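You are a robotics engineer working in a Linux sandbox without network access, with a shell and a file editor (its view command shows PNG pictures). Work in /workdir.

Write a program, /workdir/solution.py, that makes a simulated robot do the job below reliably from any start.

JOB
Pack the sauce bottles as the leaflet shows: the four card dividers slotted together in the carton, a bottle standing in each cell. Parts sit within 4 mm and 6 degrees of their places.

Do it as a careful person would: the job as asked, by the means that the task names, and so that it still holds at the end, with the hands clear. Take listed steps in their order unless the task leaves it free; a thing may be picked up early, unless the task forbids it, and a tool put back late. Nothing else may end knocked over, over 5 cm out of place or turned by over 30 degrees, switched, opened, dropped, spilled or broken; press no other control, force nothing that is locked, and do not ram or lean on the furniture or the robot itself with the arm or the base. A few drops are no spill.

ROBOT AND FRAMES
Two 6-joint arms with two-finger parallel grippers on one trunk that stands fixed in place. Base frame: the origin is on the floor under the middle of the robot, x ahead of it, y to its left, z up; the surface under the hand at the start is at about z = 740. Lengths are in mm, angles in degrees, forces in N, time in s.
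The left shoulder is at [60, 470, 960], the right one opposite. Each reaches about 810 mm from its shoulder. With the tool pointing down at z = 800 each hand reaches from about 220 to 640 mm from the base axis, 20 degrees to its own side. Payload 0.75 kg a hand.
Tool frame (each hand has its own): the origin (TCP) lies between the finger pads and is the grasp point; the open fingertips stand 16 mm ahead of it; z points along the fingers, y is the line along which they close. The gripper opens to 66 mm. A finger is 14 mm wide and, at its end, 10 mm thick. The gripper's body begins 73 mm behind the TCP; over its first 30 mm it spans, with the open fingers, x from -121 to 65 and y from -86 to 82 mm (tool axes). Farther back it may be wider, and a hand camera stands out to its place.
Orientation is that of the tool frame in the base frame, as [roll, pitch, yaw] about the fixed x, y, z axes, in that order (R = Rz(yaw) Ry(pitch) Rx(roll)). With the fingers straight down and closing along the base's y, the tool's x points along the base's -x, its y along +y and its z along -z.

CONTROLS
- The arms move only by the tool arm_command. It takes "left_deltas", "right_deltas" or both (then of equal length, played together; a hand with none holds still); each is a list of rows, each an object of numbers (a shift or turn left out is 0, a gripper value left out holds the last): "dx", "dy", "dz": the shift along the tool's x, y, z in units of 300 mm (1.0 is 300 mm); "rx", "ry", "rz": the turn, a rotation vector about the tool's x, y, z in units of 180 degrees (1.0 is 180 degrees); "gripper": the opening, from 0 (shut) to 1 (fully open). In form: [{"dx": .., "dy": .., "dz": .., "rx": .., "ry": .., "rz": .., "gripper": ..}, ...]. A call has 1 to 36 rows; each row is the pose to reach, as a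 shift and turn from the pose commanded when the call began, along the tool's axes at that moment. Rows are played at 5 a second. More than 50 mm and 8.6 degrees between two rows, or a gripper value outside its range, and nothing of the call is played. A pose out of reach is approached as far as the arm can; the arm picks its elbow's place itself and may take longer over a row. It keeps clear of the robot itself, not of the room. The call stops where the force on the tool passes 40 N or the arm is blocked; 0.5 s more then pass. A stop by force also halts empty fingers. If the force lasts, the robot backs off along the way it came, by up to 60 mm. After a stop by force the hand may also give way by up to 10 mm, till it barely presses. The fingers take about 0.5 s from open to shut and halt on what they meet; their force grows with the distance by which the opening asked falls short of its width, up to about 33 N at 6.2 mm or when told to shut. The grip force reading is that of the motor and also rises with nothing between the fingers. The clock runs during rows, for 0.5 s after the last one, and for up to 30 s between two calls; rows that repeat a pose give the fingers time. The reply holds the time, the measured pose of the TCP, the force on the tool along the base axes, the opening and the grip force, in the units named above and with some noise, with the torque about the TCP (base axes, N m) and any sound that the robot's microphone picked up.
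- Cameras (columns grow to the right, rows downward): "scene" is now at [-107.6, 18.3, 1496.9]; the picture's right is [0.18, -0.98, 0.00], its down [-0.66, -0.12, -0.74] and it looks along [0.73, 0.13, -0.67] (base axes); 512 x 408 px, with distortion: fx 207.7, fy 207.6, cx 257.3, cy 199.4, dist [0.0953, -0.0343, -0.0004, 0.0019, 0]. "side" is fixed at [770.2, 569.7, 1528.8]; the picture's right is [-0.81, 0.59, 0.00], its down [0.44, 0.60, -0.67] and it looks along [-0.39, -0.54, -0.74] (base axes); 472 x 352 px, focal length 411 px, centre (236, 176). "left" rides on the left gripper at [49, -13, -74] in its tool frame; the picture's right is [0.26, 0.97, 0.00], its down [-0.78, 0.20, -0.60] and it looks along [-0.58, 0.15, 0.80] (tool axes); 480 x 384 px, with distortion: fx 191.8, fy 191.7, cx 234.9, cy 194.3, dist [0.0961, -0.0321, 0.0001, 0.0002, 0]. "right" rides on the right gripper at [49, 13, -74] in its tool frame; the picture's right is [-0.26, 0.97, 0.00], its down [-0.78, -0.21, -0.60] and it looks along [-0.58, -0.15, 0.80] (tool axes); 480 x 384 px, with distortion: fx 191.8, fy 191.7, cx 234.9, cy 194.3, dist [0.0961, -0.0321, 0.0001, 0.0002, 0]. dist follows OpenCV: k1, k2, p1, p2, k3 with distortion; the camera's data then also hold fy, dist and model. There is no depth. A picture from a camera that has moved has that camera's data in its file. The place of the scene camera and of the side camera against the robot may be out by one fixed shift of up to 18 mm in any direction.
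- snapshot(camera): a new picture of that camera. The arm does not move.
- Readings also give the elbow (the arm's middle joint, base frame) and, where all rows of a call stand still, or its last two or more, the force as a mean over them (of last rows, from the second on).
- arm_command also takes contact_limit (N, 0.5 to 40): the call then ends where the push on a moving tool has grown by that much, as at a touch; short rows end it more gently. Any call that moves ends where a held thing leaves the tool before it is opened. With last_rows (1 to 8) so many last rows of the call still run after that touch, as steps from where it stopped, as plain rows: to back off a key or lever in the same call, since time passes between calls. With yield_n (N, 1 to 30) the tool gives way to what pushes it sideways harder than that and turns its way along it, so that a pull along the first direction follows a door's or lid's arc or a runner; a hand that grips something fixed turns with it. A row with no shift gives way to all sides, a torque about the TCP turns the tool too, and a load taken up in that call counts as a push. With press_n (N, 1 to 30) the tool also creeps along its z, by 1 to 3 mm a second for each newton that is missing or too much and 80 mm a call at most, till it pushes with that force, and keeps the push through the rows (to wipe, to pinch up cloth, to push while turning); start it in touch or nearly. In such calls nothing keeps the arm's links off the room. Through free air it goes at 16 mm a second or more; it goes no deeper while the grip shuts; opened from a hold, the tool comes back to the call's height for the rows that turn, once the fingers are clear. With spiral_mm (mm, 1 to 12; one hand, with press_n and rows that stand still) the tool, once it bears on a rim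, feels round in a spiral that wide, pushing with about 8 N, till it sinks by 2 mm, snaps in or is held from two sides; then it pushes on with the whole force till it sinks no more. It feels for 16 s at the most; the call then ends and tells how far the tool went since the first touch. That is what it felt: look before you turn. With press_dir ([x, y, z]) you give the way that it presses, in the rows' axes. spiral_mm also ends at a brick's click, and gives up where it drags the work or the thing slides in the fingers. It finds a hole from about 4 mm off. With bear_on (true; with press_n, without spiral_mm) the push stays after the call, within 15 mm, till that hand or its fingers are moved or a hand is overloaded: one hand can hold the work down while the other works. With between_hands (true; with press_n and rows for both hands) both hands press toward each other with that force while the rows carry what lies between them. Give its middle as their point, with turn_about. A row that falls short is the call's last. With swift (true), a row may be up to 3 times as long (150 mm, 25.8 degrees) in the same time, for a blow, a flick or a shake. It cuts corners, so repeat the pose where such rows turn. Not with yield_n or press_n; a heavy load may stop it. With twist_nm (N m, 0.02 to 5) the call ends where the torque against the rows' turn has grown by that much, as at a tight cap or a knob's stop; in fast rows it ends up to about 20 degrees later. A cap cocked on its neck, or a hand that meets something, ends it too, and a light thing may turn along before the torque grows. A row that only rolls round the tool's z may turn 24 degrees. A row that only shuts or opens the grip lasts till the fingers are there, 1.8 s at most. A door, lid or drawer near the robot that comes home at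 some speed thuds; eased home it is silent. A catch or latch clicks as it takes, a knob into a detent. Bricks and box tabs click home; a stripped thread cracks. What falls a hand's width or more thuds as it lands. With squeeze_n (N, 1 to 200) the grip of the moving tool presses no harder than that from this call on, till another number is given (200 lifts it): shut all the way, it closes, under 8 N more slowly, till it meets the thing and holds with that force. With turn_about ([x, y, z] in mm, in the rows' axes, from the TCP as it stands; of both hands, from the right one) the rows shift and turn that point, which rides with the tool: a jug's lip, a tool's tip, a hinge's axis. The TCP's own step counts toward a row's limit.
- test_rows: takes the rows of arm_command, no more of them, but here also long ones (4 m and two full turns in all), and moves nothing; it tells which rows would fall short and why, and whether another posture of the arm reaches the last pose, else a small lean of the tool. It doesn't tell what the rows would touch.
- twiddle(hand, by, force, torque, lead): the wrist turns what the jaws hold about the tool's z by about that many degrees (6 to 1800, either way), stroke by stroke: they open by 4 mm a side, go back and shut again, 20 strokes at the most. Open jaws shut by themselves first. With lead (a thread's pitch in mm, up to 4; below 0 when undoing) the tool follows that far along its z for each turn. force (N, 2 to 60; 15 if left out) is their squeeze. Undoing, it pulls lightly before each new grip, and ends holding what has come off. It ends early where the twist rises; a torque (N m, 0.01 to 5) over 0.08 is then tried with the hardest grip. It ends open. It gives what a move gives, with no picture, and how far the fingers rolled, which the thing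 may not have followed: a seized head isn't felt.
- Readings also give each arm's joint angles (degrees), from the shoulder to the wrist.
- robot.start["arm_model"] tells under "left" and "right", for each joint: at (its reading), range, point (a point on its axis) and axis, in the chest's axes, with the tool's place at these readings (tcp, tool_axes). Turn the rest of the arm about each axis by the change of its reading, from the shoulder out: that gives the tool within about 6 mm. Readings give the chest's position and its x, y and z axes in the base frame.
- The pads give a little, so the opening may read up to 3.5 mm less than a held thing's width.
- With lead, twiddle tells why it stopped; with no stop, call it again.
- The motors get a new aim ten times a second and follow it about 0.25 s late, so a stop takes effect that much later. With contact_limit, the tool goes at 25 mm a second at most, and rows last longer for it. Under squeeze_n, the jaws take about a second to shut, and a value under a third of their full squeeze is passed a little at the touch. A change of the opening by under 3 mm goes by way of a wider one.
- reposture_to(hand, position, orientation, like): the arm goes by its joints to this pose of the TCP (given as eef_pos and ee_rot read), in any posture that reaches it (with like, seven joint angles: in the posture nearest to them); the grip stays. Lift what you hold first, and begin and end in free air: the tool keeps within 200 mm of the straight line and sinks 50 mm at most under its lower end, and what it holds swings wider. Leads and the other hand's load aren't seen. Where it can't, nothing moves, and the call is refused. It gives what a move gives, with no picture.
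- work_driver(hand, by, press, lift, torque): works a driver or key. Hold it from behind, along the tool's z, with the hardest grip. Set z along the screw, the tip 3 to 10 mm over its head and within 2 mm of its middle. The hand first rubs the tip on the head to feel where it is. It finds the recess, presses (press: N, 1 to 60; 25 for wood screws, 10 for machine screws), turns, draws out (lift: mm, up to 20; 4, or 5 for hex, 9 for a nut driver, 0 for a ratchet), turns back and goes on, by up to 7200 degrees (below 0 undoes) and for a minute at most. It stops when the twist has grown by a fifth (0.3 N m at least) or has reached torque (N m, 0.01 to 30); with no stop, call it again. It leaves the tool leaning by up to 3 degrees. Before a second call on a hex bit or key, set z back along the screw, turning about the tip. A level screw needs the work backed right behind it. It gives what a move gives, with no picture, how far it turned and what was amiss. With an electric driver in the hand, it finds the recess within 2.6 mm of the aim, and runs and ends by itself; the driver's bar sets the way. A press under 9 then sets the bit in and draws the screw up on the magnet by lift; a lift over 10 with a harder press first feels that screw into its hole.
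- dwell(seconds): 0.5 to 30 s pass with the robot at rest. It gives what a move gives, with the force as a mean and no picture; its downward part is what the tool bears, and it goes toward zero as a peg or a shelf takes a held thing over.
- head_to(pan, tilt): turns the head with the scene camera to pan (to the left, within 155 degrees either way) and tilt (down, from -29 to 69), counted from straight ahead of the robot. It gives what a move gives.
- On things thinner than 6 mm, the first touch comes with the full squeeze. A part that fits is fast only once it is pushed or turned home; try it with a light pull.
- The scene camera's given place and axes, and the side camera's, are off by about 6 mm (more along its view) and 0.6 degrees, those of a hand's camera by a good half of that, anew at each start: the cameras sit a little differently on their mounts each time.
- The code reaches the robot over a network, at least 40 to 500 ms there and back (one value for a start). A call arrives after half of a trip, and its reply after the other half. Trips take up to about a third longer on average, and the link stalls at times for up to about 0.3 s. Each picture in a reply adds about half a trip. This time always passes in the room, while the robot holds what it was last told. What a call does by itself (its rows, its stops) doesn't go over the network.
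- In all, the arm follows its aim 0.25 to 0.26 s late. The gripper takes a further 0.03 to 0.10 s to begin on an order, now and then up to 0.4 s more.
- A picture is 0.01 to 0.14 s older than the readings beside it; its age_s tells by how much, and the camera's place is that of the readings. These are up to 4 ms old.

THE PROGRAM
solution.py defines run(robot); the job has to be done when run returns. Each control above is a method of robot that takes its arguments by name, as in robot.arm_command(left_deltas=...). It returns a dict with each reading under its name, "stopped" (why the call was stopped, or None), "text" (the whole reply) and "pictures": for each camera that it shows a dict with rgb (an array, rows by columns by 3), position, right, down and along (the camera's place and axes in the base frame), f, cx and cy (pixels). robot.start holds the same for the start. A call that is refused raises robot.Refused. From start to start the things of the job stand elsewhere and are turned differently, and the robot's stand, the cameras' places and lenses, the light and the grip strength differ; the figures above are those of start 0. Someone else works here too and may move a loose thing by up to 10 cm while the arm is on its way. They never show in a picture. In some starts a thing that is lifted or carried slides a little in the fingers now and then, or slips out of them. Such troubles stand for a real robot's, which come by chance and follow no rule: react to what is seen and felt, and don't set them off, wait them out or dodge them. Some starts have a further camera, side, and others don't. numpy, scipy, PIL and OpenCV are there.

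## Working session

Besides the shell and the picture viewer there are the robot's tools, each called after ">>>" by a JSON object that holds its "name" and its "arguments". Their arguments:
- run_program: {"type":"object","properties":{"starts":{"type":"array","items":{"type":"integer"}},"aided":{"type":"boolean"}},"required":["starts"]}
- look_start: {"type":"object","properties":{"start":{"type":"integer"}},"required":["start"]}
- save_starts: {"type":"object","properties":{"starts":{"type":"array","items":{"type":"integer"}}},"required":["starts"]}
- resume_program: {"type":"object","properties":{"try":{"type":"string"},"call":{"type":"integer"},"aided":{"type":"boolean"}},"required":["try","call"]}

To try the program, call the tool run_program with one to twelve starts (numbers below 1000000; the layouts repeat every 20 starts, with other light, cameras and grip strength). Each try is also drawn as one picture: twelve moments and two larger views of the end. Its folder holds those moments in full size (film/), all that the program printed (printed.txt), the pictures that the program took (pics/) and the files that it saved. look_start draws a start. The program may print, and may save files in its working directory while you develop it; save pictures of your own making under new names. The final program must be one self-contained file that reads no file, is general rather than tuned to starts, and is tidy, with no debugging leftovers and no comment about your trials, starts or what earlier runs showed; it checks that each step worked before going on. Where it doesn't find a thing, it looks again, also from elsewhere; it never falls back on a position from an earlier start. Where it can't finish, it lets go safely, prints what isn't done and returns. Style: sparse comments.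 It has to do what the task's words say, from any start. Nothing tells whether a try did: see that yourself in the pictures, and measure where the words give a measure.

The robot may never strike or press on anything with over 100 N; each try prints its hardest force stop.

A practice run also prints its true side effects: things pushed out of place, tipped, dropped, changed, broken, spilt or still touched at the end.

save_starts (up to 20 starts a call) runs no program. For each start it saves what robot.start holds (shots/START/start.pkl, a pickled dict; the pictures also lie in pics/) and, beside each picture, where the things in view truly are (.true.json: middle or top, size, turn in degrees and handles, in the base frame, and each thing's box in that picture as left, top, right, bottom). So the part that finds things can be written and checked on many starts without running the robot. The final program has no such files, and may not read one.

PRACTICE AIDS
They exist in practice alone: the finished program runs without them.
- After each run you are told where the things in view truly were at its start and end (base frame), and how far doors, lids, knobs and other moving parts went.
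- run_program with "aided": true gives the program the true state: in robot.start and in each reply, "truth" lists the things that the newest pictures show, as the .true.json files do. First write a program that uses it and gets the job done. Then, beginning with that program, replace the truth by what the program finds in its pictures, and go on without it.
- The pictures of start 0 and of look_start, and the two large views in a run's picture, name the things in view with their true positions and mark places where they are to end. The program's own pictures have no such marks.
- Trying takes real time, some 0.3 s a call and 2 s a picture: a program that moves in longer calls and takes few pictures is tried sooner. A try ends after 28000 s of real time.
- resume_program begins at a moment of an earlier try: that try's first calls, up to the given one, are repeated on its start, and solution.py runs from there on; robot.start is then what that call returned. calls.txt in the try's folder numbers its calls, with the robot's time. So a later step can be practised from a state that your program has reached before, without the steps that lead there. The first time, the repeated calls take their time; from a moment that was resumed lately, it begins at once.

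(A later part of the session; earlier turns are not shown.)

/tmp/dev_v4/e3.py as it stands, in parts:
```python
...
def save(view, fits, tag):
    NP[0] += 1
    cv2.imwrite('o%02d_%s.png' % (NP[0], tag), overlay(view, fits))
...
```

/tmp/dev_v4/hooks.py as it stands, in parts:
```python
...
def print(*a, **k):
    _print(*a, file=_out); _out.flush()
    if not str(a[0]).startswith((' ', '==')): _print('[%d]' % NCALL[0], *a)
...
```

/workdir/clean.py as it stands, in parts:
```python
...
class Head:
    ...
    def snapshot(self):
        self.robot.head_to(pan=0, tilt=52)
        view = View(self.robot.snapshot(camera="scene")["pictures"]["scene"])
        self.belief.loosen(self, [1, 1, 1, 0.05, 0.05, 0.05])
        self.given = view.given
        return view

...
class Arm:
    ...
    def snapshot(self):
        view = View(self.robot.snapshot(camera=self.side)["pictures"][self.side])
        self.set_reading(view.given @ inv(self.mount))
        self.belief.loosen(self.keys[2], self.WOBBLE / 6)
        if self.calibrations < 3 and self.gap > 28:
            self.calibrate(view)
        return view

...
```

View /tmp/m30003_c.png

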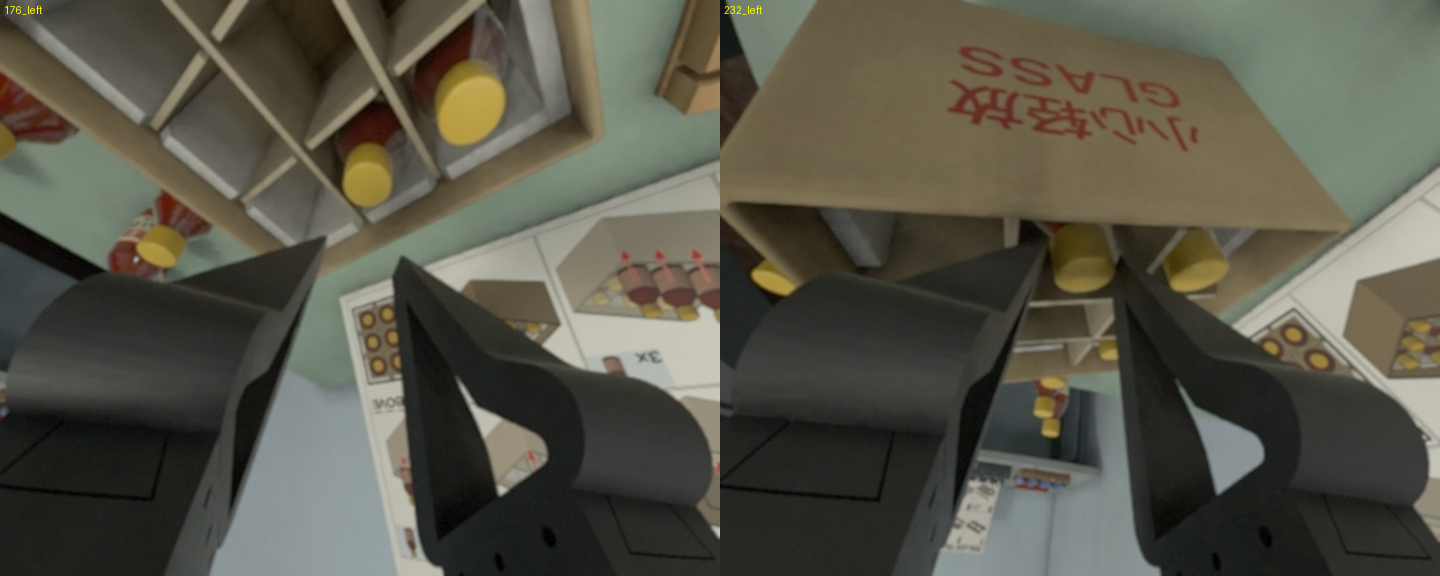

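```bash
cd /workdir && sed -n 1,32p solution.py; sed -n 84,100p solution.py; sed -n 160,188p solution.py; sed -n 344,440p solution.py; sed -n 896,962p solution.py; sed -n 1066,1092p solution.py; sed -n 1376,1396p solution.py
```

```text
"""Packs nine sauce bottles into a carton with four slotted card dividers.

Models of the things are fitted to the edges in the pictures, and one Gaussian estimate holds their places together
with the arms' and the cameras' errors. Lengths are in mm, angles in degrees.
"""
import contextlib
import copy
import functools
import itertools

import cv2
import numpy as np
from numpy.linalg import inv, norm
from scipy import ndimage
from scipy.optimize import linear_sum_assignment
from scipy.spatial import Delaunay
from scipy.spatial.distance import cdist
from scipy.spatial.transform import Rotation

TABLE = 740.0
BOX_HALF, BOX_HIGH, BOX_WALL, BOX_FLOOR = 78.5, 104.0, 3.8, 4.5
PAD_FACE, PAD_TOP, PITCH, SLIT = 67.5, 85.5, 46.0, 4.0
CARD_HALF, CARD_HIGH, CARD_THICK = 73.0, 80.0, 3.0
RACK_FLOOR, RACK_PITCH = 6.0, 45.0
BOTTLE_R, BOTTLE_HIGH, CAP_HIGH, CAP_WIDE = 19.0, 96.0, 90.0, 21.6
REACH = 591.0
UP = np.array([0.0, 0.0, 1.0])
DOWN = np.diag([-1.0, 1.0, -1.0])
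HAND_HULL = np.array(list(itertools.product(np.linspace(-121, 65, 7), np.linspace(-86, 86, 7), (-73, -110, -150)))
                     + list(itertools.product((-45, 0, 45), (-45, 0, 45), (-190, -230))))




def hand_pose(p, yaw, lean=0.0):
    """Fingers down, leaning toward the heading yaw, closing across it."""
    return pose(rz(yaw) @ ry(-lean) @ DOWN, p)


@functools.lru_cache(None)
def hand_points(opening):
    """Points on the fingers and on the front of the gripper's body, in the tool frame."""
    z, marks = np.arange(17.0, -54, -5), [-53, -34, -13, 12.7, 18]
    back, front = np.interp(z, marks, [28, 18, 13.5, 7.9, 6]), np.interp(z, marks, [-27, -21, -14, -4.8, -4])
    thick = np.interp(z, marks, [26, 22, 15, 5, 4])
    fingers = [np.c_[x, way * (opening / 2 + y), z] for x in (back, front, 0 * z) for y in (0 * z, thick) for way in (-1, 1)]
    return np.vstack(fingers + [list(itertools.product(np.linspace(-121, 65, 14), np.linspace(-86, 86, 13), [-73]))])


        """Gravity torque on each joint (N m) with a load (kg) at the fingers."""
        T, axes, points = self.chain(q)
        elbow, wrist = points[2], points[3]
        parts = [(0.9, (self.shoulder + elbow) / 2, 2), (0.8, (elbow + wrist) / 2, 3),
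                 (0.9, wrist + T[:3, 2] * 90, 6), (load, T[:3, 3], 6)]
        torque = np.zeros(6)
        for mass, at, n in parts:
            arm = at - points[:n]
            torque[:n] += mass * 0.00981 * (axes[:n, 1] * arm[:, 0] - axes[:n, 0] * arm[:, 1])
        return torque


# Colour steps across an edge, as weights on log RGB, and which of them parts two materials.
WARMER = np.array([1.0, 0.0, -1.0])
BRIGHTER = np.ones(3) / 3 / 0.22
REDDER = np.array([1.0, -1.0, 0.0]) / 0.3
YELLOWER = np.array([0.0, 1.0, -1.0]) / 0.35
ROOM, PAD, CARD, LIT, GROOVE, KRAFT, WOOD, RED, LABEL, CAP = range(10)
STEPS = np.zeros((10, 10, 3))
for inner, outers, change in (
        (CARD, [ROOM], WARMER / 0.2), (CARD, [PAD], WARMER / 0.13), (LIT, [ROOM], WARMER / 0.2), (LIT, [PAD], WARMER / 0.13),
        (LIT, [CARD, KRAFT], BRIGHTER), (GROOVE, [PAD, CARD, LIT], -BRIGHTER),
        (KRAFT, [ROOM, PAD], WARMER / 0.25), (KRAFT, [CARD], WARMER / 0.09),
        (WOOD, [ROOM], WARMER / 0.25), (WOOD, [CARD, LIT], WARMER / 0.2), (LABEL, [ROOM], 2 * REDDER),
        (RED, [ROOM, PAD, CARD, LIT, KRAFT, WOOD, LABEL], REDDER),
        (CAP, [ROOM, PAD, CARD, LIT, KRAFT, WOOD, RED, LABEL], YELLOWER)):
    STEPS[inner, outers], STEPS[outers, inner] = change, -change




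class Bottle(Shape):
    """Cones stacked along z: height, radius and the material from there up."""
    PROFILE = [(0.0, 0.0, RED), (0.1, 18.0, RED), (13.1, 19.0, LABEL), (45.7, 19.0, RED), (55.8, 18.4, RED),
               (76.0, 8.3, RED), (79.7, 8.3, CAP), (79.8, 10.8, CAP), (95.9, 10.8, CAP), (96.0, 0.0, CAP)]
    RINGS, SIDES = (2, 3, 4, 7, 8), (2, 3, 4, 7)
    DEEP = 3.0
    bounds = np.array([[-BOTTLE_R, -BOTTLE_R, 0], [BOTTLE_R, BOTTLE_R, BOTTLE_HIGH]])

    def __init__(self):
        self.z, self.r, self.material = (np.array(v) for v in zip(*self.PROFILE))
        self.slope = np.diff(self.r) / np.diff(self.z)

    def lines(self, eye):
        P, along = [], []
        for k in self.RINGS:
            a = np.linspace(0, 2 * np.pi, int(24 + 1.5 * self.r[k]), endpoint=False)
            P.append(np.c_[self.r[k] * np.cos(a), self.r[k] * np.sin(a), 0 * a + self.z[k]])
            along.append(np.c_[-np.sin(a), np.cos(a), 0 * a])
        for k in self.SIDES:
            graze = (self.r[k] + self.slope[k] * (eye[2] - self.z[k])) / max(norm(eye[:2]), 1e-6)
            for way in (-1, 1) if abs(graze) < 0.95 else ():
                a = np.arctan2(eye[1], eye[0]) + way * np.arccos(graze)
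                line = np.array([self.slope[k] * np.cos(a), self.slope[k] * np.sin(a), 1])
                rise = np.arange(2.0, self.z[k + 1] - self.z[k] - 1, 2.5)
                P.append([self.r[k] * np.cos(a), self.r[k] * np.sin(a), self.z[k]] + rise[:, None] * line)
                along.append(np.tile(unit(line), (len(rise), 1)))
        return np.vstack(P), np.vstack(along)

    def cast(self, origin, rays):
        r, grow = self.r[:-1] + self.slope * (origin[2] - self.z[:-1]), self.slope * rays[:, 2:]
        a = (rays[:, :2] ** 2).sum(1)[:, None] - grow ** 2
        b = (rays[:, :2] @ origin[:2])[:, None] - r * grow
        square = b * b - a * (origin[:2] @ origin[:2] - r * r)
        depth = (-b - np.sqrt(np.maximum(square, 0))) / np.where(np.abs(a) < 1e-9, 1e-9, a)
        z = origin[2] + depth * rays[:, 2:]
        depth = np.where((square > 0) & (depth > 0) & (z >= self.z[:-1]) & (z <= self.z[1:]), depth, np.inf)
        return depth.min(1), self.material[depth.argmin(1)]

    def distance(self, P):
        z = np.clip(P[:, 2], 0.1, BOTTLE_HIGH - 0.1)
        return np.hypot(np.maximum(norm(P[:, :2], axis=1) - np.interp(z, self.z, self.r), 0), P[:, 2] - z)


def turned(boxes, T):
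    corners = [(apply(T, low), apply(T, high), material) for low, high, material in boxes]
    return [(np.minimum(a, b), np.maximum(a, b), material) for a, b, material in corners]


def carton_boxes():
    h, i, s = BOX_HALF, BOX_HALF - BOX_WALL, PITCH / 2
    side = [((i, -h, 2), (h, h, BOX_HIGH), KRAFT)]
    for a, b in ((-i, -s - SLIT / 2), (-s + SLIT / 2, s - SLIT / 2), (s + SLIT / 2, i)):
        side.append(((PAD_FACE, a, BOX_FLOOR), (i, b, PAD_TOP), PAD))
    side += [((PAD_FACE, y - SLIT / 2, BOX_FLOOR), (i, y + SLIT / 2, PAD_TOP - 3), GROOVE) for y in (-s, s)]
    floor = [((-i, -i, 2), (i, i, BOX_FLOOR), KRAFT)]
    return floor + [box for k in range(4) for box in turned(side, pose(rz(90 * k)))]


def card_boxes(slots_up):
    """A divider along x, standing on z = 0."""
    h, t, s, half = CARD_HALF, CARD_THICK / 2, PITCH / 2, CARD_HIGH / 2
    whole, cut = ((0, half), (half, CARD_HIGH))[::1 if slots_up else -1]
    boxes = [((-h, -t, whole[0]), (h, t, whole[1]), CARD if slots_up else LIT)]
    for a, b in ((-h, -s - SLIT / 2), (-s + SLIT / 2, s - SLIT / 2), (s + SLIT / 2, h)):
        boxes.append(((a, -t, cut[0]), (b, t, cut[1]), LIT if slots_up else CARD))
    return boxes + [((x - SLIT / 2, -t, max(cut[0], 2)), (x + SLIT / 2, t, min(cut[1], CARD_HIGH - 2)), GROOVE) for x in (-s, s)]


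def rack_boxes():
    boxes = [((-62, -85, 0), (62, 85, RACK_FLOOR), WOOD)]
    for x, y in itertools.product((-50, 50), RACK_PITCH * np.arange(-2, 3)):
        boxes.append(((x - 8, max(y - 20.5, -85), RACK_FLOOR), (x + 8, min(y + 20.5, 85), 30), WOOD))
    return boxes


class Fingers:
    """The outline of both fingers in the tool frame."""
    LINES = (((7.9, 4.9, 12.7), (13.5, 15.0, -13.3), (1, 0, 0), 14),
             ((-4.8, 1.1, 12.7), (-23.7, 6.0, -43.3), (-1, 0, 0), 24),
             ((-4.0, 0.7, 16.4), (2.0, 0.7, 18.2), (0, 0, 1), 4))
    PARTS = (((7, 1, 17), (-5, 1, 18), (7, 4, 16), (-5, 4, 17), (18, 4, -34), (18, 22, -34), (-27, 6, -52), (-27, 24, -52)),
             ((18, 4, -34), (18, 23, -34), (26, 4, -40), (26, 24, -40), (28, 5, -48), (28, 24, -48), (20, 6, -60),
              (20, 26, -60), (-27, 6, -52), (-27, 26, -52), (-20, 4, -75), (-20, 26, -75)))

    def __init__(self, gap):
        self.gap = gap

    def both(self, P):
        return [(np.add(P, [0, self.gap / 2, 0])) * [1, k, 1] for k in (-1, 1)]

    def hide(self, view, T):
        for part in self.PARTS:
            for P in self.both(part):
                view.cover(apply(T, P), 4)

PLACES = [shift(0, (k - 1.5) * RACK_PITCH, RACK_FLOOR) for k in range(4)]
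SLOTS = [pose(rz(yaw)) @ shift(0, side * PITCH / 2, BOX_FLOOR) for yaw in (-90, 0) for side in (1, -1)]
CELLS = [shift(x * PITCH, y * PITCH, BOX_FLOOR) for x in (1, 0, -1) for y in (1, 0, -1)]


def standing(p, yaw=0.0):
    return pose(rz(yaw), (p[0], p[1], TABLE))


def nearest_cell(p):
    return int(np.argmin([norm(T[:2, 3] - p[:2]) for T in CELLS]))


def beside(T, P):
    """How far these points lie from the carton's footprint at T."""
    return norm(np.maximum(np.abs(apply(inv(T), P)[..., :2]) - BOX_HALF, 0), axis=-1)


class Scene:
    """Where the carton, the rack, the dividers and the bottles are, as the cameras show them."""
    FRESH, SEATED = [20, 20, 0.3, 0.1, 0.1, 6], [1.5, 1.5, 0.3, 0.2, 0.2, 0]

    def __init__(self, belief, arms):
        self.belief, self.arms = belief, arms
        self.carton, self.rack = Thing(belief, "carton"), Thing(belief, "rack")
        self.stock, self.slots_up, self.seated = [0, 1, 2, 3], None, []
        self.card, self.bottles = None, []
        self.rebuild()

    def rebuild(self):
        ups = (0, 1) if self.slots_up is None else self.slots_up
        self.rack.shape = Blocks(rack_boxes() + [box for k in self.stock for box in turned(card_boxes(k in ups), PLACES[k])])
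        self.carton.shape = Blocks(carton_boxes() + [box for k in self.seated for box in turned(card_boxes(k < 2), SLOTS[k])])

    def things(self):
        return [thing for thing in [self.carton, self.rack, self.card] + self.bottles if thing and thing.base is not None]

    def loose(self):
        return [bottle for bottle in self.bottles if not bottle.holder]

    def packed(self):
        return [bottle for bottle in self.bottles if bottle.holder is self.carton]

    def free_cells(self):
        taken = [nearest_cell(bottle.local()[:3, 3]) for bottle in self.packed()]
        return [k for k in range(len(CELLS)) if k not in taken]

    def misplaced(self):
        """Packed bottles that show far from the middle of their cells, and are worth seating again."""
        spots = [(bottle, bottle.local()[:3, 3]) for bottle in self.packed() if bottle.seatings < 3]
        return [bottle for bottle, p in spots if norm((p - CELLS[nearest_cell(p)][:3, 3])[:2]) > 2.9 + 0.4 * bottle.seatings]

    def clearance(self, T, opening, but=None):
        P = apply(T, hand_points(opening))
        near = [thing for thing in self.things() if thing is not but and norm(thing.at - T[:3, 3]) < 280]
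        return min([thing.distance(P).min() for thing in near], default=100.0)

    def view(self, eye):
        view = eye.snapshot()
        view.eye, back = eye, inv(eye.camera())
        for arm in self.arms:
            Fingers(arm.gap).hide(view, back @ arm.pose())
            for part in arm.body() if arm is not eye else ():
                view.cover(apply(back, part), 2)
        return view

    def measure(self, view, thing):
CARD_GRIP, BOTTLE_GRIP = 72.0, 91.0
CARD_LEANS, BOTTLE_LEANS = (20, 25, 30), (16, 22, 10, 28, 35)


@functools.lru_cache(None)
def card_grip(lean):
    return hand_pose((0.7 * max(lean - 30, 0), 0, CARD_GRIP), 0, lean) @ shift(0, 0, -6)


@functools.lru_cache(None)
def bottle_grip(lean):
    return hand_pose((0, 0, BOTTLE_GRIP), 0, lean) @ shift(0, 0, -8)


def spans(arm, T, lift, limit=REACH):
    return arm.kin.reaches(T, limit) and arm.kin.reaches(shift(0, 0, lift) @ T, limit)


def facing(arm, p, turn=0.0):
    """An upright frame at p whose x points away from the arm's shoulder."""
    return pose(rz(heading(p - arm.kin.shoulder) + turn), p)


def bottle_leans(arm, p, lift, leans=BOTTLE_LEANS, limit=REACH):
    return [lean for lean in leans if spans(arm, facing(arm, p) @ bottle_grip(lean), lift, limit)]


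    def stance(self, arm, p, grip, lift, opening, but):
        """The turn about the upright at p that leaves the hand the most room."""
        poses = {turn: facing(arm, p, turn) @ grip for turn in (0, -20, 20, -40, 40, -60, 60)}
        turns = [turn for turn in poses if spans(arm, poses[turn], lift)] or [0]
        return max(turns, key=lambda turn: min(self.scene.clearance(poses[turn], opening, but), 7) - 0.02 * abs(turn))

    def take_bottle(self, arm, bottle, lean):
        self.use(arm)
        opening = 30 if bottle.holder else 42
        turn = self.stance(arm, bottle.at, bottle_grip(lean), 50, opening, bottle)

        def at(height):
            return shift(0, 0, height) @ facing(arm, bottle.at, turn) @ bottle_grip(lean)

        self.close_in(arm, at, opening, lambda: self.scene.look(arm, bottle))
        if not CAP_WIDE - 4.5 < arm.gap < CAP_WIDE + 2:
            raise Trouble("the fingers hold no bottle")
        arm.hold(bottle, facing(arm, bottle.at, turn), BOTTLE_GRIP, 0.12)
        arm.lift()

    def free_spots(self):
```

```bash
cd /workdir && ls dev; cat dev/build.sh; sed -n 672,826p solution.py; ls runs | tail -60 | tr '\n' ' '; grep -l "isn't where" runs/0[12]*/printed.txt
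```

```text
an.py
base.py
build.sh
cams.py
chk.py
dbg.py
e1.py
e2.py
e3.py
expo.py
faults.py
fb.sh
first.py
g.py
hands.json
hooks.py
insp.py
lagdata.py
layouts.json
lib.py
mov.py
off.py
p1_geom.py
p2_vision.py
p3_world.py
p4_scene.py
p5_task.py
plan.py
rng.py
sheet.py
show.py
sub.py
t1.py
t10.py
t11.py
t12.py
t2.py
t3.py
t4.py
t5.py
t6.py
t7.py
t8.py
t9.py
tr.py
vis0.py
#!/bin/bash
cd /workdir/dev
cat p1_geom.py p2_vision.py p3_world.py p4_scene.py p5_task.py > ../clean.py
if [ "$1" = final ]; then cp ../clean.py ../solution.py; else cat ../clean.py hooks.py > ../solution.py; fi
cd ..; python -m py_compile solution.py && wc -l solution.py
class Arm:
    OPEN = 66.0
    WOBBLE = np.array([1.5, 1.5, 1.5, 0.5, 0.5, 0.5])
    DRAG = np.outer([1, -1], [0.33, 0.34, 0.24, 0.22, 0.17, 0.34])

    def __init__(self, robot, side, belief):
        self.robot, self.side, self.belief = robot, side, belief
        self.kin = Kinematics(robot.start, side)
        self.way = -self.kin.sign
        self.mount = pose(Rotation.from_euler("xyz", [-36.67, 0, 90 - 14.85 * self.way], degrees=True).as_matrix(),
                          [48.6, -12.9 * self.way, -73.9])
        self.keys = [side + name for name in (" joints", " sag", " wobble", " mount")]
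        belief.reset(self.keys[3], [3, 3, 3, 0.35, 0.35, 0.35])
        self.forget()
        self.home = hand_pose((280, 380 * self.way, 1090), -20 * self.way)
        self.load, self.opening, self.held, self.held_gap, self.calibrations = 0.0, self.OPEN, None, 0.0, 0
        self.q, self.command, self.in_step = None, None, False
        self.take(robot.start)
        self.guess_command()
        self.calibrate(View(robot.start["pictures"][side]))

    def forget(self):
        for key, spread in zip(self.keys, ([0.6, 0.6, 0.9, 2, 2, 2], [0, 0.08, 0.15, 1.5, 1.5, 0], self.WOBBLE)):
            self.belief.reset(key, spread)
        self.drag = self.DRAG

    def take(self, reply):
        self.gap, self.joints = reply[self.side + "_finger_gap"], reply[self.side + "_joint angles"]
        turn = Rotation.from_euler("xyz", reply[self.side + "_ee_rot"], degrees=True)
        self.set_reading(pose(turn.as_matrix(), reply[self.side + "_eef_pos"]))

    def set_reading(self, T):
        q = self.kin.inverse(T)
        if self.q is not None:
            self.belief.fade(self.keys[2], np.exp(-norm(q - self.q) / 60), self.WOBBLE)
        self.read, self.q = T, q

    def pose(self, q=None):
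        """Where the tool truly is at these joint readings."""
        q = self.q if q is None else q
        offset, sag, wobble = (self.belief[key] for key in self.keys[:3])
        return self.kin.forward(q + offset + sag * self.kin.weight(q, self.load)) @ twist(wobble)

    def camera_in_hand(self):
        return self.mount @ twist(self.belief[self.keys[3]])

    def camera(self):
        return self.pose() @ self.camera_in_hand()

    def viewpoint(self, target, lean, distance):
        """The pose that shows the target frame's origin beyond the fingers, seen along its heading."""
        T = hand_pose((0, 0, 0), heading(target[:3, 0]), lean)
        return shift(*(target[:3, 3] - apply(T @ self.mount, distance * unit(np.array([0, -0.54, 1]))))) @ T

    def body(self):
        """Convex sets of points that wrap the hand, the forearm and the upper arm."""
        shoulder, elbow, wrist = self.kin.chain(self.q)[2][1:4]
        cube = np.array(list(itertools.product((-45, 45), repeat=3)))
        return [apply(self.pose(), HAND_HULL)] + [np.vstack([elbow + cube, end + cube]) for end in (wrist, shoulder)]

    def calibrate(self, view):
        fit = self.belief.fit(view.without_shadows(), Fingers(self.gap), lambda: inv(self.camera_in_hand()), self.keys[3:])
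        if fit.score > 0.55:
            self.belief.absorb(fit)
            self.calibrations += 1

    def snapshot(self):
        view = View(self.robot.snapshot(camera=self.side)["pictures"][self.side])
        self.set_reading(view.given @ inv(self.mount))
        self.belief.loosen(self.keys[2], self.WOBBLE / 6)
        if self.calibrations < 3 and self.gap > 28:
            self.calibrate(view)
        return view

    def reading_for(self, T):
        """The pose that is read when the tool is truly at T."""
        reading = self.kin.clamp(T)
        for _ in range(4):
            reading = self.kin.clamp(reading @ inv(self.pose(self.kin.inverse(reading))) @ T)
        return reading

    def reposture(self, T):
        """Goes to an absolute pose, which fixes the commanded pose that later rows count from."""
        turn = Rotation.from_matrix(T[:3, :3]).as_euler("xyz", degrees=True)
        self.take(self.robot.reposture_to(hand=self.side, position=T[:3, 3].tolist(), orientation=turn.tolist(),
                                          like=list(self.joints)))
        self.command, self.in_step = T, True

    def send(self, poses):
        steps, last = [], self.command
        for T in poses:
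            move = untwist(inv(last) @ T)
            count = int(max(norm(move[:3]) / 48, norm(move[3:]) / 8.3)) + 1
            steps += [blend(last, T, (i + 1) / count) for i in range(count)]
            last = T
        while steps:
            moves = (untwist(inv(self.command) @ T) for T in steps[:36])
            values = [np.r_[move[:3] / 300, move[3:] / 180, self.opening / self.OPEN]
                      for move in itertools.takewhile(lambda move: norm(move[3:]) < 170, moves)]
            rows = [dict(zip(("dx", "dy", "dz", "rx", "ry", "rz", "gripper"), row.tolist())) for row in values]
            reply = self.robot.arm_command(**{self.side + "_deltas": rows})
            self.command, steps = steps[len(rows) - 1], steps[len(rows):]
            self.take(reply)
            if reply["stopped"]:
                self.in_step = False
                raise Trouble("the %s arm stopped: %s" % (self.side, reply["stopped"].split(";")[0].split(": ")[-1]))

    def guess_command(self):
        """At the start and after a stop, the motors' aim is known only to within their friction."""
        resting = (self.trail(self.q, np.ones(6)) + self.trail(self.q, -np.ones(6))) / 2
        self.command, self.in_step = self.kin.forward(self.q - resting), False

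    def lag(self):
        return self.q - self.kin.inverse(self.command)

    def trail(self, q, ways):
        """How far the joints trail their commands, by friction and weight, after running these ways."""
        torque = self.kin.weight(q, self.load)
        return np.where(ways > 0, self.drag[1], self.drag[0]) + 0.14 * torque - 0.05 * ways * np.abs(torque)

    def go(self, *targets, speed=60.0, opening=None, free=True):
        """Moves in straight lines, leading each joint by what its friction makes it trail."""
        self.opening = self.opening if opening is None else opening
        path, A = [], self.read
        for B in map(self.reading_for, targets):
            step = untwist(inv(A) @ B)
            count = int(max(norm(step[:3]) / speed, norm(step[3:]) / (0.3 * speed)) * 5) + 1
            shares = np.arange(1, count + 1) / count
            if speed > 70 and count > 2:
                shares = np.arange(1, count + 4) / (count + 3)
                shares = 0.4 * shares + 0.3 * (1 - np.cos(np.pi * shares))
            path += [self.kin.inverse(self.kin.clamp(blend(A, B, t))) for t in shares]
            A = B
        start, last, lag, ways, poses = self.q, self.q, self.lag(), np.zeros(6), []
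        for q in path:
            moved = np.abs(q - last) > 0.04
            ways, last = np.where(moved, np.sign(q - last), ways), np.where(moved, q, last)
            poses.append(self.kin.clamp(self.kin.forward(q - np.where(ways != 0, self.trail(q, ways), lag))))
        self.send(poses)
        if free and self.in_step:
            surprise = np.clip(self.lag() - self.trail(self.q, ways), -0.5, 0.5) * ((self.q - start) * ways > 0.3)
            self.drag = np.clip(self.drag + 0.25 * surprise * [ways < 0, ways > 0], self.DRAG - 0.4, self.DRAG + 0.4)

    def miss(self, T, points=((0, 0, 8),)):
        """How far these tool points lie beside their places at T, and how far above."""
        offsets = apply(self.pose(), points) - apply(T, points)
        return norm(offsets[:, :2], axis=1).max(), offsets[:, 2].mean()

    def settle(self, T, within, points=((0, 0, 8),)):
        for _ in range(4):
            beside, above = self.miss(T, points)
            if beside < within and abs(above) < 2.5:
                return
            self.go(T, speed=25)
            within *= 1.15
010_start18 010_start19 012_start16 013_start1021 013_start20 013_start2042 013_start3063 013_start36 013_start4084 013_start5105 013_start56 013_start6126 013_start7147 015_start20 020_start10210 020_start11231 020_start12252 020_start13273 020_start14294 020_start15318 020_start155 020_start16339 020_start204 020_start317 020_start8168 020_start9189 021_start11231 022_start11231 023_start10210 024_start3 025_start6 025_start7 025_start8 025_start9 026_start20019 027_start20000 027_start20001 027_start20002 027_start20004 027_start20005 027_start20010 027_start20011 027_start20012 027_start20013 027_start20014 027_start20016 027_start20018 028_start18 029_start6 029_start7 030_start30003 030_start31006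 030_start32007 030_start33008 030_start34009 030_start35011 030_start36015 030_start37017 030_start38019 030_start39010 runs/010_start11/printed.txt
runs/013_start20/printed.txt
runs/020_start10210/printed.txt
runs/024_start3/printed.txt
```

```bash
cd /workdir && grep -n "isn't where" runs/024_start3/printed.txt runs/020_start10210/printed.txt runs/013_start20/printed.txt runs/010_start11/printed.txt; grep -n -B4 -A2 "isn't where" runs/024_start3/printed.txt | cut -c1-200; cat dev/hooks.py | head -80
cat > solution.py <<'EOF'
import numpy as np
def show(tag, r):
    print(tag, {k: r[k] for k in r if k.startswith("left_") and "joint" not in k and "elbow" not in k}, r.get("stopped"))
    for t in r.get("truth", []):
        s = str(t)
        if "lead" not in s:
            print("   ", s[:200])
def run(robot):
    show("start", robot.start)
    for cam in ("left", "scene", "side", "right"):
        try:
            r = robot.snapshot(camera=cam)
            if cam in ("left", "side"):
                show(cam, r)
        except robot.Refused as e:
            print(cam, e)
EOF
```

```text
runs/024_start3/printed.txt:3:[72] Trouble: the carton isn't where it was.
runs/024_start3/printed.txt:5:[129] Trouble: the bottle isn't where it was.
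runs/024_start3/printed.txt:7:[168] Trouble: the carton isn't where it was.
runs/024_start3/printed.txt:9:[242] Trouble: the bottle isn't where it was.
runs/020_start10210/printed.txt:2:[285] Trouble: the carton isn't where it was.
runs/020_start10210/printed.txt:3:[327] Trouble: the carton isn't where it was.
runs/020_start10210/printed.txt:4:[334] Trouble: the bottle isn't where it was.
runs/013_start20/printed.txt:2:[57] Trouble: the carton isn't where it was.
runs/013_start20/printed.txt:3:[67] Trouble: the carton isn't where it was.
runs/013_start20/printed.txt:4:[76] Trouble: the carton isn't where it was.
runs/013_start20/printed.txt:5:[85] Trouble: the carton isn't where it was.
runs/013_start20/printed.txt:6:[94] Trouble: the carton isn't where it was.
runs/013_start20/printed.txt:8:[108] Trouble: the divider isn't where it was.
runs/010_start11/printed.txt:1:[56] Looking again: the carton isn't where it was.
1-[37] FAULT belief of rack moved (60, 60, 10)
2-[69] FAULT belief of carton moved (-50, 70, 10)
3:[72] Trouble: the carton isn't where it was.
4-[125] FAULT belief of bottle moved (70, 50, 0)
5:[129] Trouble: the bottle isn't where it was.
6-[166] FAULT belief of carton moved (40, -80, -12)
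7:[168] Trouble: the carton isn't where it was.
8-[239] FAULT belief of bottle moved (-30, -30, 0)
9:[242] Trouble: the bottle isn't where it was.
10-[363] Done: four dividers and nine bottles are in the carton.


# ---- development hooks ----
import pickle, time, traceback
np.set_printoptions(precision=2, suppress=True, linewidth=170)
LOG, VIEWS, NCALL, TRUTH = [], [], [0], [None]
_print, _out = print, open('dev.txt', 'w')
def print(*a, **k):
    _print(*a, file=_out); _out.flush()
    if not str(a[0]).startswith((' ', '==')): _print('[%d]' % NCALL[0], *a)
def overlay(view, fits, scale=2, gamma=.7):
    im = cv2.resize((255 * (view.rgb[..., ::-1] / 255.) ** gamma).astype(np.uint8), None, fx=scale, fy=scale, interpolation=cv2.INTER_CUBIC)
    m = cv2.resize(view.free, None, fx=scale, fy=scale, interpolation=cv2.INTER_NEAREST)
    cv2.drawContours(im, cv2.findContours(1 - m, cv2.RETR_LIST, cv2.CHAIN_APPROX_SIMPLE)[0], -1, (255, 120, 0), 1)
    for f in fits:
        if not hasattr(f, 'points'): continue
        uv = (view.pix(apply(f.T, f.points)) + .5) * scale - .5
        for p, w in zip(uv, f.support):
            cv2.circle(im, tuple(np.round(p * 16).astype(int).tolist()), 14, (0, 255, 0) if w > .4 else (255, 0, 255), -1, cv2.LINE_AA, 4)
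    return im
class Rec:
    def __init__(s, robot): s.r = robot; s.start = s.last = robot.start; s.Refused = robot.Refused; LOG.append(('start', {}, robot.start))
    def __getattr__(s, name):
        def f(**kw):
            try: r = getattr(s.r, name)(**kw)
            except s.Refused as e:
                LOG.append((name, kw, {'refused': str(e)})); print('REFUSED', name, e); raise
            LOG.append((name, kw, r)); NCALL[0] += 1; s.last = r if 'time_s' in r else s.last
            if r.get('stopped'): print(' STOP', NCALL[0], r['stopped'])
            return r
        return f
def flush():
    while VIEWS:
        n, v = VIEWS.pop()
        cv2.imwrite('o%03d_%s.jpg' % (n, getattr(v.eye, 'side', 'scene')), overlay(v, list(v.fits.values())), [1, 88])
def hook(cls, name):
    def deco(f):
        old = getattr(cls, name)
        setattr(cls, name, lambda *a, **k: f(old, *a, **k))
    return deco
@hook(Scene, 'view')
def _(old, s, eye):
    flush(); v = old(s, eye); v.fits = {}; VIEWS.append((NCALL[0], v)); print(' [%d] view %s' % (NCALL[0], getattr(eye, 'side', 'scene'))); return v
@hook(Scene, 'measure')
def _(old, s, view, thing):
    f = old(s, view, thing); view.fits[thing] = f
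    print('     %-8s %s sc %.2f n %3d d' % (thing.name, thing.at.round(), f.score, f.count), untwist(inv(f.guess) @ f.T).round(1))
    return f
@hook(Scene, 'read_slots')
def _(old, s, view):
    old(s, view); print('  slots', s.slots_up)
@hook(Arm, 'calibrate')
def _(old, s, view):
    old(s, view); print('  mount', s.side, s.calibrations, s.belief[s.keys[3]])
@hook(Arm, 'go')
def _(old, s, *T, **k):
    old(s, *T, **k)
    pts = apply(s.held.local(), [(0, 0, 0)]) if s.held else np.array([(0, 0, 8)])
    m = (apply(s.pose(), pts) - apply(T[-1], pts))[0]
    print(' [%d] %s go %s miss %s %.1fdeg gap %.1f F %s' % (NCALL[0], s.side[0], apply(T[-1], pts)[0].round(), m.round(1), norm(untwist(inv(T[-1]) @ s.pose())[3:]), s.gap, np.round(s.robot.last[s.side + '_force'])))
@hook(Arm, 'grip')
def _(old, s, o, **k):
    old(s, o, **k); print(' [%d] %s grip %s gap %.1f' % (NCALL[0], s.side[0], o, s.gap))
for _n in ('survey', 'take_card', 'put_card', 'check_card', 'reseat', 'draw_carton', 'take_bottle', 'set_down', 'put_bottle', 'inspect', 'recover'):
    def _mk(n):
        @hook(Packer, n)
        def _(old, s, *a):
            print('==', n, [getattr(x, 'side', None) or (x.at.round() if isinstance(x, Thing) else x) for x in a], 't=%.0f' % s.robot.last['time_s'])
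            r = old(s, *a)
            if n == 'put_card': print('   trail', s.left.drag.round(2).tolist())
            return r
    _mk(_n)
_run = run
def run(robot):
    try: _run(Rec(robot))
    except Exception: print('CRASH ' + ' | '.join(l.strip() for l in traceback.format_exc().split('\n') if '^' not in l and 'lambda' not in l)[-330:])
    finally:
        flush(); pickle.dump(LOG, open('log.pkl', 'wb'))
```

>>> {"name": "resume_program", "arguments": {"try": "030_start30003", "call": 198, "aided": true}}

```text
start 30003: the program ran to its end; ended at 274 s after 4 calls; force stops 0; side effects: divider is still touched; divider is still touched; picture: runs/031_start30003/film.png
truly, at the start (base frame, mm): bottle carton middle [443.0, 36.0, 792.0], turned 97.0 degrees; card divider middle [438.0, 271.0, 786.0], turned -102.0 degrees; card divider middle [482.0, 261.0, 786.0], turned -102.0 degrees; card divider middle [526.0, 252.0, 786.0], turned -102.0 degrees; card divider middle [570.0, 242.0, 786.0], turned -102.0 degrees; sauce bottle middle [292.0, -114.0, 788.0], turned 79.0 degrees; sauce bottle middle [473.0, -104.0, 788.0], turned -7.0 degrees; sauce bottle middle [282.0, -36.0, 788.0], turned -19.0 degrees; sauce bottle middle [317.0, 164.0, 788.0], turned -103.0 degrees; sauce bottle middle [307.0, 98.0, 788.0], turned -174.0 degrees; sauce bottle middle [486.0, -194.0, 788.0], turned -57.0 degrees; sauce bottle middle [356.0, -248.0, 788.0], turned 16.0 degrees; sauce bottle middle [513.0, -269.0, 788.0], turned 124.0 degrees; sauce bottle middle [389.0, -117.0, 788.0], turned 87.0 degrees; divider holder middle [504.0, 256.0, 755.0], turned -102.0 degrees; barrel plug middle [484.0, 421.0, 746.0], turned -90.0 degrees
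truly, at the end (base frame, mm): bottle carton middle [442.0, 34.0, 792.0], turned 96.0 degrees; card divider middle [465.0, 37.0, 784.0], turned -84.0 degrees; card divider middle [419.0, 32.0, 784.0], turned -84.0 degrees; card divider middle [440.0, 58.0, 784.0], turned 6.0 degrees; card divider middle [445.0, 12.0, 784.0], turned 6.0 degrees; sauce bottle middle [438.0, 80.0, 792.0], turned 61.0 degrees; sauce bottle middle [473.0, -104.0, 788.0], turned -7.0 degrees; sauce bottle middle [282.0, -36.0, 788.0], turned -19.0 degrees; sauce bottle middle [482.0, 85.0, 792.0], turned -115.0 degrees; sauce bottle middle [490.0, 40.0, 792.0], turned -163.0 degrees; sauce bottle middle [486.0, -194.0, 788.0], turned -57.0 degrees; sauce bottle middle [493.0, -5.0, 792.0], turned 26.0 degrees; sauce bottle middle [513.0, -269.0, 788.0], turned 124.0 degrees; sauce bottle middle [389.0, -117.0, 788.0], turned 87.0 degrees; divider holder middle [501.0, 257.0, 755.0], turned -102.0 degrees; leaflet middle [738.0, 117.0, 873.0], turned -86.0 degrees
op_z': [740.0, 770.0]}
    {'name': 'leaflet', 'centre': [738.0, 117.0, 873.0], 'size': [420.0, 193.0, 265.0], 'yaw': -86.0, 'tilt': 0, 'foot_top_z': [740.0, 1005.0]}
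side {} None
    {'name': 'bottle carton', 'centre': [442.0, 34.0, 792.0], 'size': [157.0, 157.0, 104.0], 'yaw': 96.0, 'tilt': 0, 'foot_top_z': [740.0, 844.0]}
    {'name': 'card divider', 'centre': [465.0, 37.0, 784.0], 'size': [146.0, 3.0, 80.0], 'yaw': -84.0, 'tilt': 1, 'foot_top_z': [744.0, 824.0]}
    {'name': 'card divider', 'centre': [419.0, 32.0, 784.0], 'size': [146.0, 3.0, 80.0], 'yaw': -84.0, 'tilt': 1, 'foot_top_z': [744.0, 824.0]}
    {'name': 'card divider', 'centre': [440.0, 58.0, 784.0], 'size': [146.0, 3.0, 80.0], 'yaw': 6.0, 'tilt': 180, 'foot_top_z': [744.0, 824.0]}
    {'name': 'card divider', 'centre': [445.0, 12.0, 784.0], 'size': [146.0, 3.0, 80.0], 'yaw': 6.0, 'tilt': 180, 'foot_top_z': [744.0, 824.0]}
    {'name': 'sauce bottle', 'centre': [438.0, 80.0, 792.0], 'size': [38.0, 38.0, 96.0], 'yaw': 61.0, 'tilt': 0, 'foot_top_z': [744.0, 840.0]}
    {'name': 'sauce bottle', 'centre': [473.0, -104.0, 788.0], 'size': [38.0, 38.0, 96.0], 'yaw': -7.0, 'tilt': 0, 'foot_top_z': [740.0, 836.0]}
    {'name': 'sauce bottle', 'centre': [282.0, -36.0, 788.0], 'size': [38.0, 38.0, 96.0], 'yaw': -19.0, 'tilt': 0, 'foot_top_z': [740.0, 836.0]}
    {'name': 'sauce bottle', 'centre': [482.0, 85.0, 792.0], 'size': [38.0, 38.0, 96.0], 'yaw': -115.0, 'tilt': 0, 'foot_top_z': [744.0, 840.0]}
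    {'name': 'sauce bottle', 'centre': [490.0, 40.0, 792.0], 'size': [38.0, 38.0, 96.0], 'yaw': -163.0, 'tilt': 0, 'foot_top_z': [744.0, 840.0]}
    {'name': 'sauce bottle', 'centre': [486.0, -194.0, 788.0], 'size': [38.0, 38.0, 96.0], 'yaw': -57.0, 'tilt': 0, 'foot_top_z': [740.0, 836.0]}
    {'name': 'sauce bottle', 'centre': [493.0, -5.0, 792.0], 'size': [38.0, 38.0, 96.0], 'yaw': 26.0, 'tilt': 0, 'foot_top_z': [744.0, 840.0]}
    {'name': 'sauce bottle', 'centre': [513.0, -269.0, 788.0], 'size': [38.0, 38.0, 96.0], 'yaw': 124.0, 'tilt': 0, 'foot_top_z': [740.0, 836.0]}
    {'name': 'sauce bottle', 'centre': [389.0, -117.0, 788.0], 'size': [38.0, 38.0, 96.0], 'yaw': 87.0, 'tilt': 0, 'foot_top_z': [740.0, 836.0]}
    {'name': 'divider holder', 'centre': [501.0, 257.0, 755.0], 'size': [124.0, 170.0, 30.0], 'yaw': -102.0, 'tilt': 0, 'foot_top_z': [740.0, 770.0]}
    {'name': 'leaflet', 'centre': [738.0, 117.0, 873.0], 'size': [420.0, 193.0, 265.0], 'yaw': -86.0, 'tilt': 0, 'foot_top_z': [740.0, 1005.0]}
```

```bash
cd /workdir && cut -c1-400 runs/031_start30003/printed.txt | grep -v "^    {" ; ls runs/031_start30003/pics; python - <<'EOF'
import glob
from PIL import Image
fs=sorted(glob.glob('/workdir/runs/031_start30003/pics/*.png'))[-4:]
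print(fs)
im=Image.new('RGB',(1440,1152))
for i,f in enumerate(fs):
    p=Image.open(f).convert('RGB').resize((720,576),Image.LANCZOS).point(lambda v:min(255,int(255*(v/255)**0.65))); im.paste(p,(720*(i%2),576*(i//2)))
im.save('/tmp/m31.png')
EOF
```

```text
start {'left_eef_pos': [438.5, 78.9, 841.1], 'left_ee_rot': [179.0, 18.8, 93.2], 'left_force': [-2.6, 2.4, 4.9], 'left_mean force': [-2.58, 1.52, 5.04], 'left_wrist_torque': [0.06, -0.04, 0.06], 'left_finger_gap': 25.1, 'left_finger_force': 0.0} None
left {} None
side {} None
232_left.json
232_left.png
233_scene.json
233_scene.png
234_side.json
234_side.png
235_right.json
235_right.png
['/workdir/runs/031_start30003/pics/232_left.png', '/workdir/runs/031_start30003/pics/233_scene.png', '/workdir/runs/031_start30003/pics/234_side.png', '/workdir/runs/031_start30003/pics/235_right.png']
```

View /tmp/m31.png

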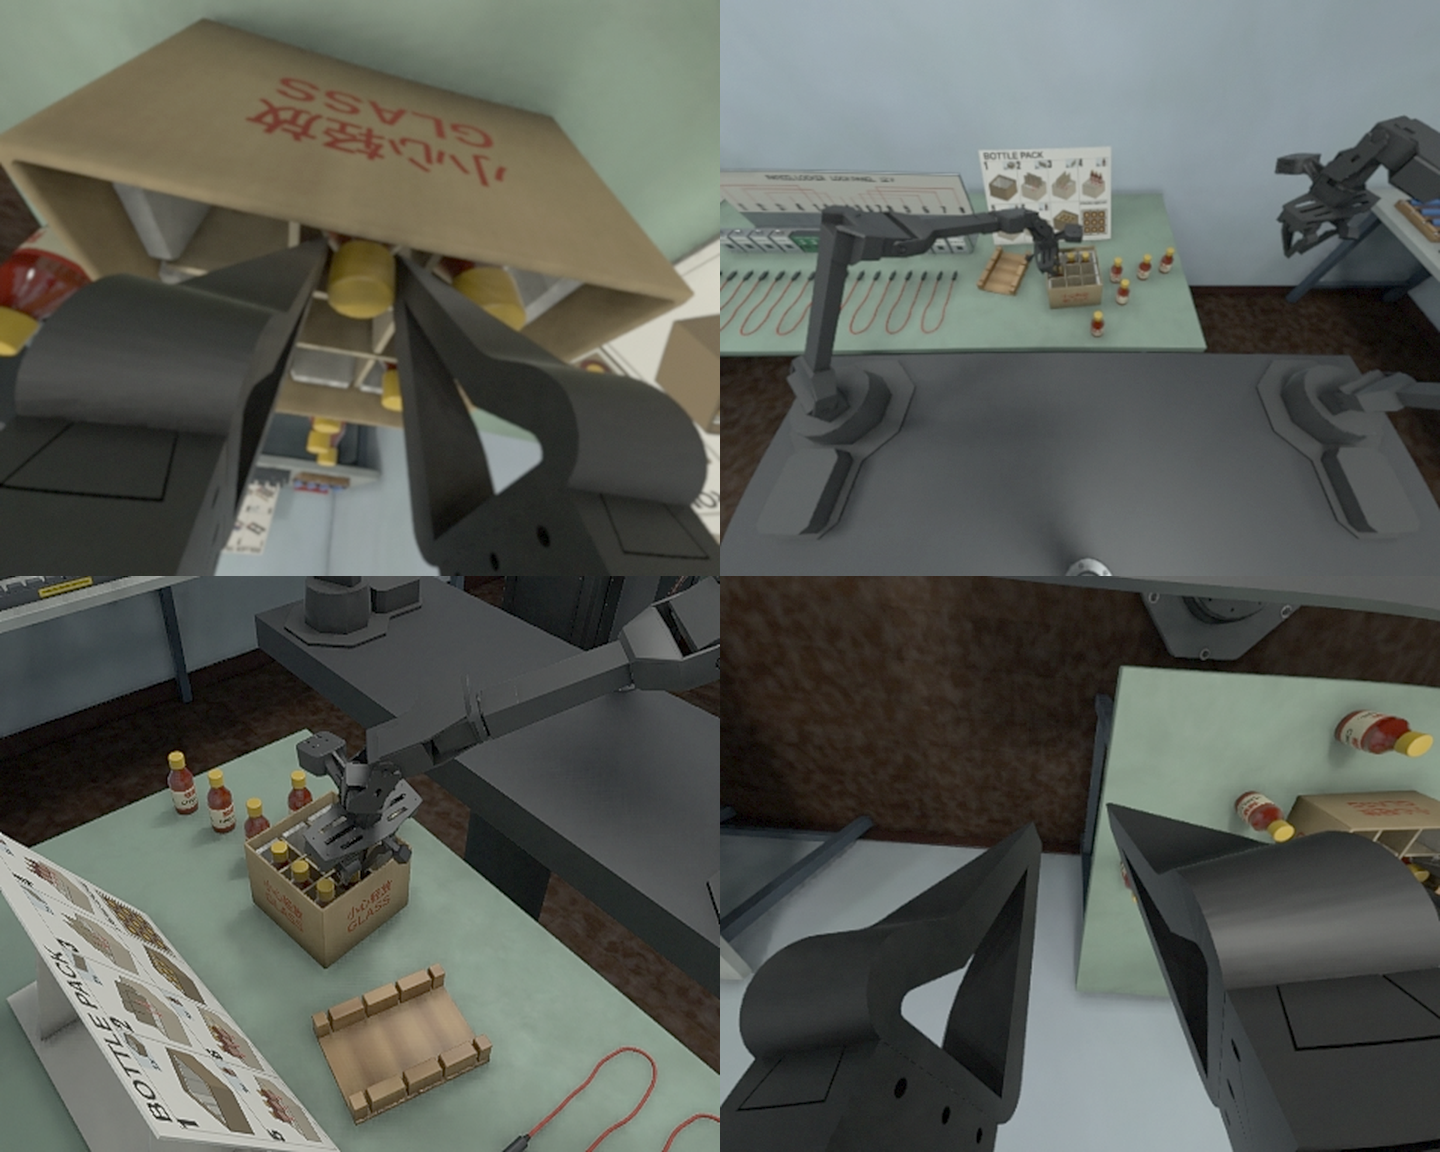

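```bash
cd /workdir && cp /tmp/final_v1.py solution.py && for o in 27 12 16 30; do echo "opening $o"; grep -h " grip $o gap" runs/02[0-7]*/dev.txt runs/013*/dev.txt 2>/dev/null | awk '{print $NF}' | sort -n | uniq -c | tr '\n' ' '; echo; done; echo held; grep -h " grip 0 gap" runs/02[0-7]*/dev.txt | awk '{print $NF}' | sort -n | uniq -c | tr '\n' ' '; echo; grep -H -A3 " grip 27 gap 2[0-5]" runs/02[0-7]*/dev.txt runs/013*/dev.txt | cut -c1-170 | head -120
```

```text
opening 27
      1 23.9       1 24.6       1 24.8       1 24.9       2 25.0       1 26.3       7 26.4      21 26.5      51 26.6      72 26.7      79 26.8      68 26.9      40 27.0      20 27.1      13 27.2       4 27.3 
opening 12
      1 11.4       1 11.5      13 11.6      33 11.7      37 11.8      34 11.9      28 12.0      18 12.1       8 12.2       1 12.3 
opening 16
      1 15.9       2 16.1       1 16.2       4 16.3       1 16.4       1 16.5       1 16.7 
opening 30

held
      9 0.0       4 0.1       1 0.2       1 1.4       2 1.5      11 1.6      20 1.7      21 1.8      36 1.9      21 2.0      18 2.1       5 2.2       1 2.3       1 3.0       4 3.2       2 3.3       2 3.4       1 3.6       2 20.3       3 20.4      11 20.5      40 20.6      57 20.7      73 20.8      52 20.9      42 21.0      22 21.1      12 21.2       1 21.3       1 21.5 
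runs/020_start10210/dev.txt: [283] r grip 27 gap 23.9
runs/020_start10210/dev.txt- [284] r go [329.  92. 881.] miss [ -2.2  -6.3 -27.7] 3.1deg gap 24.7 F [  2.   1. -12.]
runs/020_start10210/dev.txt- [285] view right
runs/020_start10210/dev.txt-     carton   [374.  50. 740.] sc 0.15 n 376 d [ 3.1  4.1  2.9  0.1 -0.4 -0.1]
--
runs/020_start10210/dev.txt: [287] r grip 27 gap 24.8
runs/020_start10210/dev.txt- [288] r go [328.  86. 877.] miss [ -1.4  -3.6 -14.1] 1.5deg gap 24.8 F [-2. -7. -9.]
runs/020_start10210/dev.txt-== survey [] t=443
runs/020_start10210/dev.txt- [289] r go [328.  71. 877.] miss [ -2.4  -3.8 -13.3] 1.6deg gap 25.2 F [-5. -9. -8.]
--
runs/020_start10210/dev.txt: [325] r grip 27 gap 24.6
runs/020_start10210/dev.txt- [326] r go [316.  30. 885.] miss [ -0.3  -2.2 -12.3] 1.5deg gap 24.7 F [-0.  1. -6.]
runs/020_start10210/dev.txt- [327] view right
runs/020_start10210/dev.txt-     carton   [362.  34. 740.] sc 0.42 n 484 d [-0.6 -1.5 -0.3 -0.2 -0.   0.9]
--
runs/020_start10210/dev.txt: [329] r grip 27 gap 25.0
runs/020_start10210/dev.txt-== survey [] t=506
runs/020_start10210/dev.txt- [330] r go [ 280. -380. 1082.] miss [-1.8  1.2 -5.6] 1.7deg gap 27.0 F [-1.  0. -5.]
runs/020_start10210/dev.txt- [332] view scene
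--
runs/020_start10210/dev.txt: [376] r grip 27 gap 24.9
runs/020_start10210/dev.txt- [377] r go [ 294. -129.  887.] miss [-2.2  0.1 -4.9] 1.0deg gap 27.1 F [-1.  1. -5.]
runs/020_start10210/dev.txt- [378] view right
runs/020_start10210/dev.txt-     carton   [322. -67. 740.] sc 0.77 n 430 d [-4.4 -2.1  0.1 -0.   0.6 -0.2]
--
runs/027_start20012/dev.txt: [312] r grip 27 gap 25.0
runs/027_start20012/dev.txt- [313] r go [323.  49. 889.] miss [-2.2  0.5  1. ] 0.6deg gap 27.1 F [-1.  0. -5.]
runs/027_start20012/dev.txt- [314] view right
runs/027_start20012/dev.txt-     carton   [367.  98. 740.] sc 0.85 n 581 d [ 0.6 -0.3 -0.2 -0.2 -0.2 -0.1]
```

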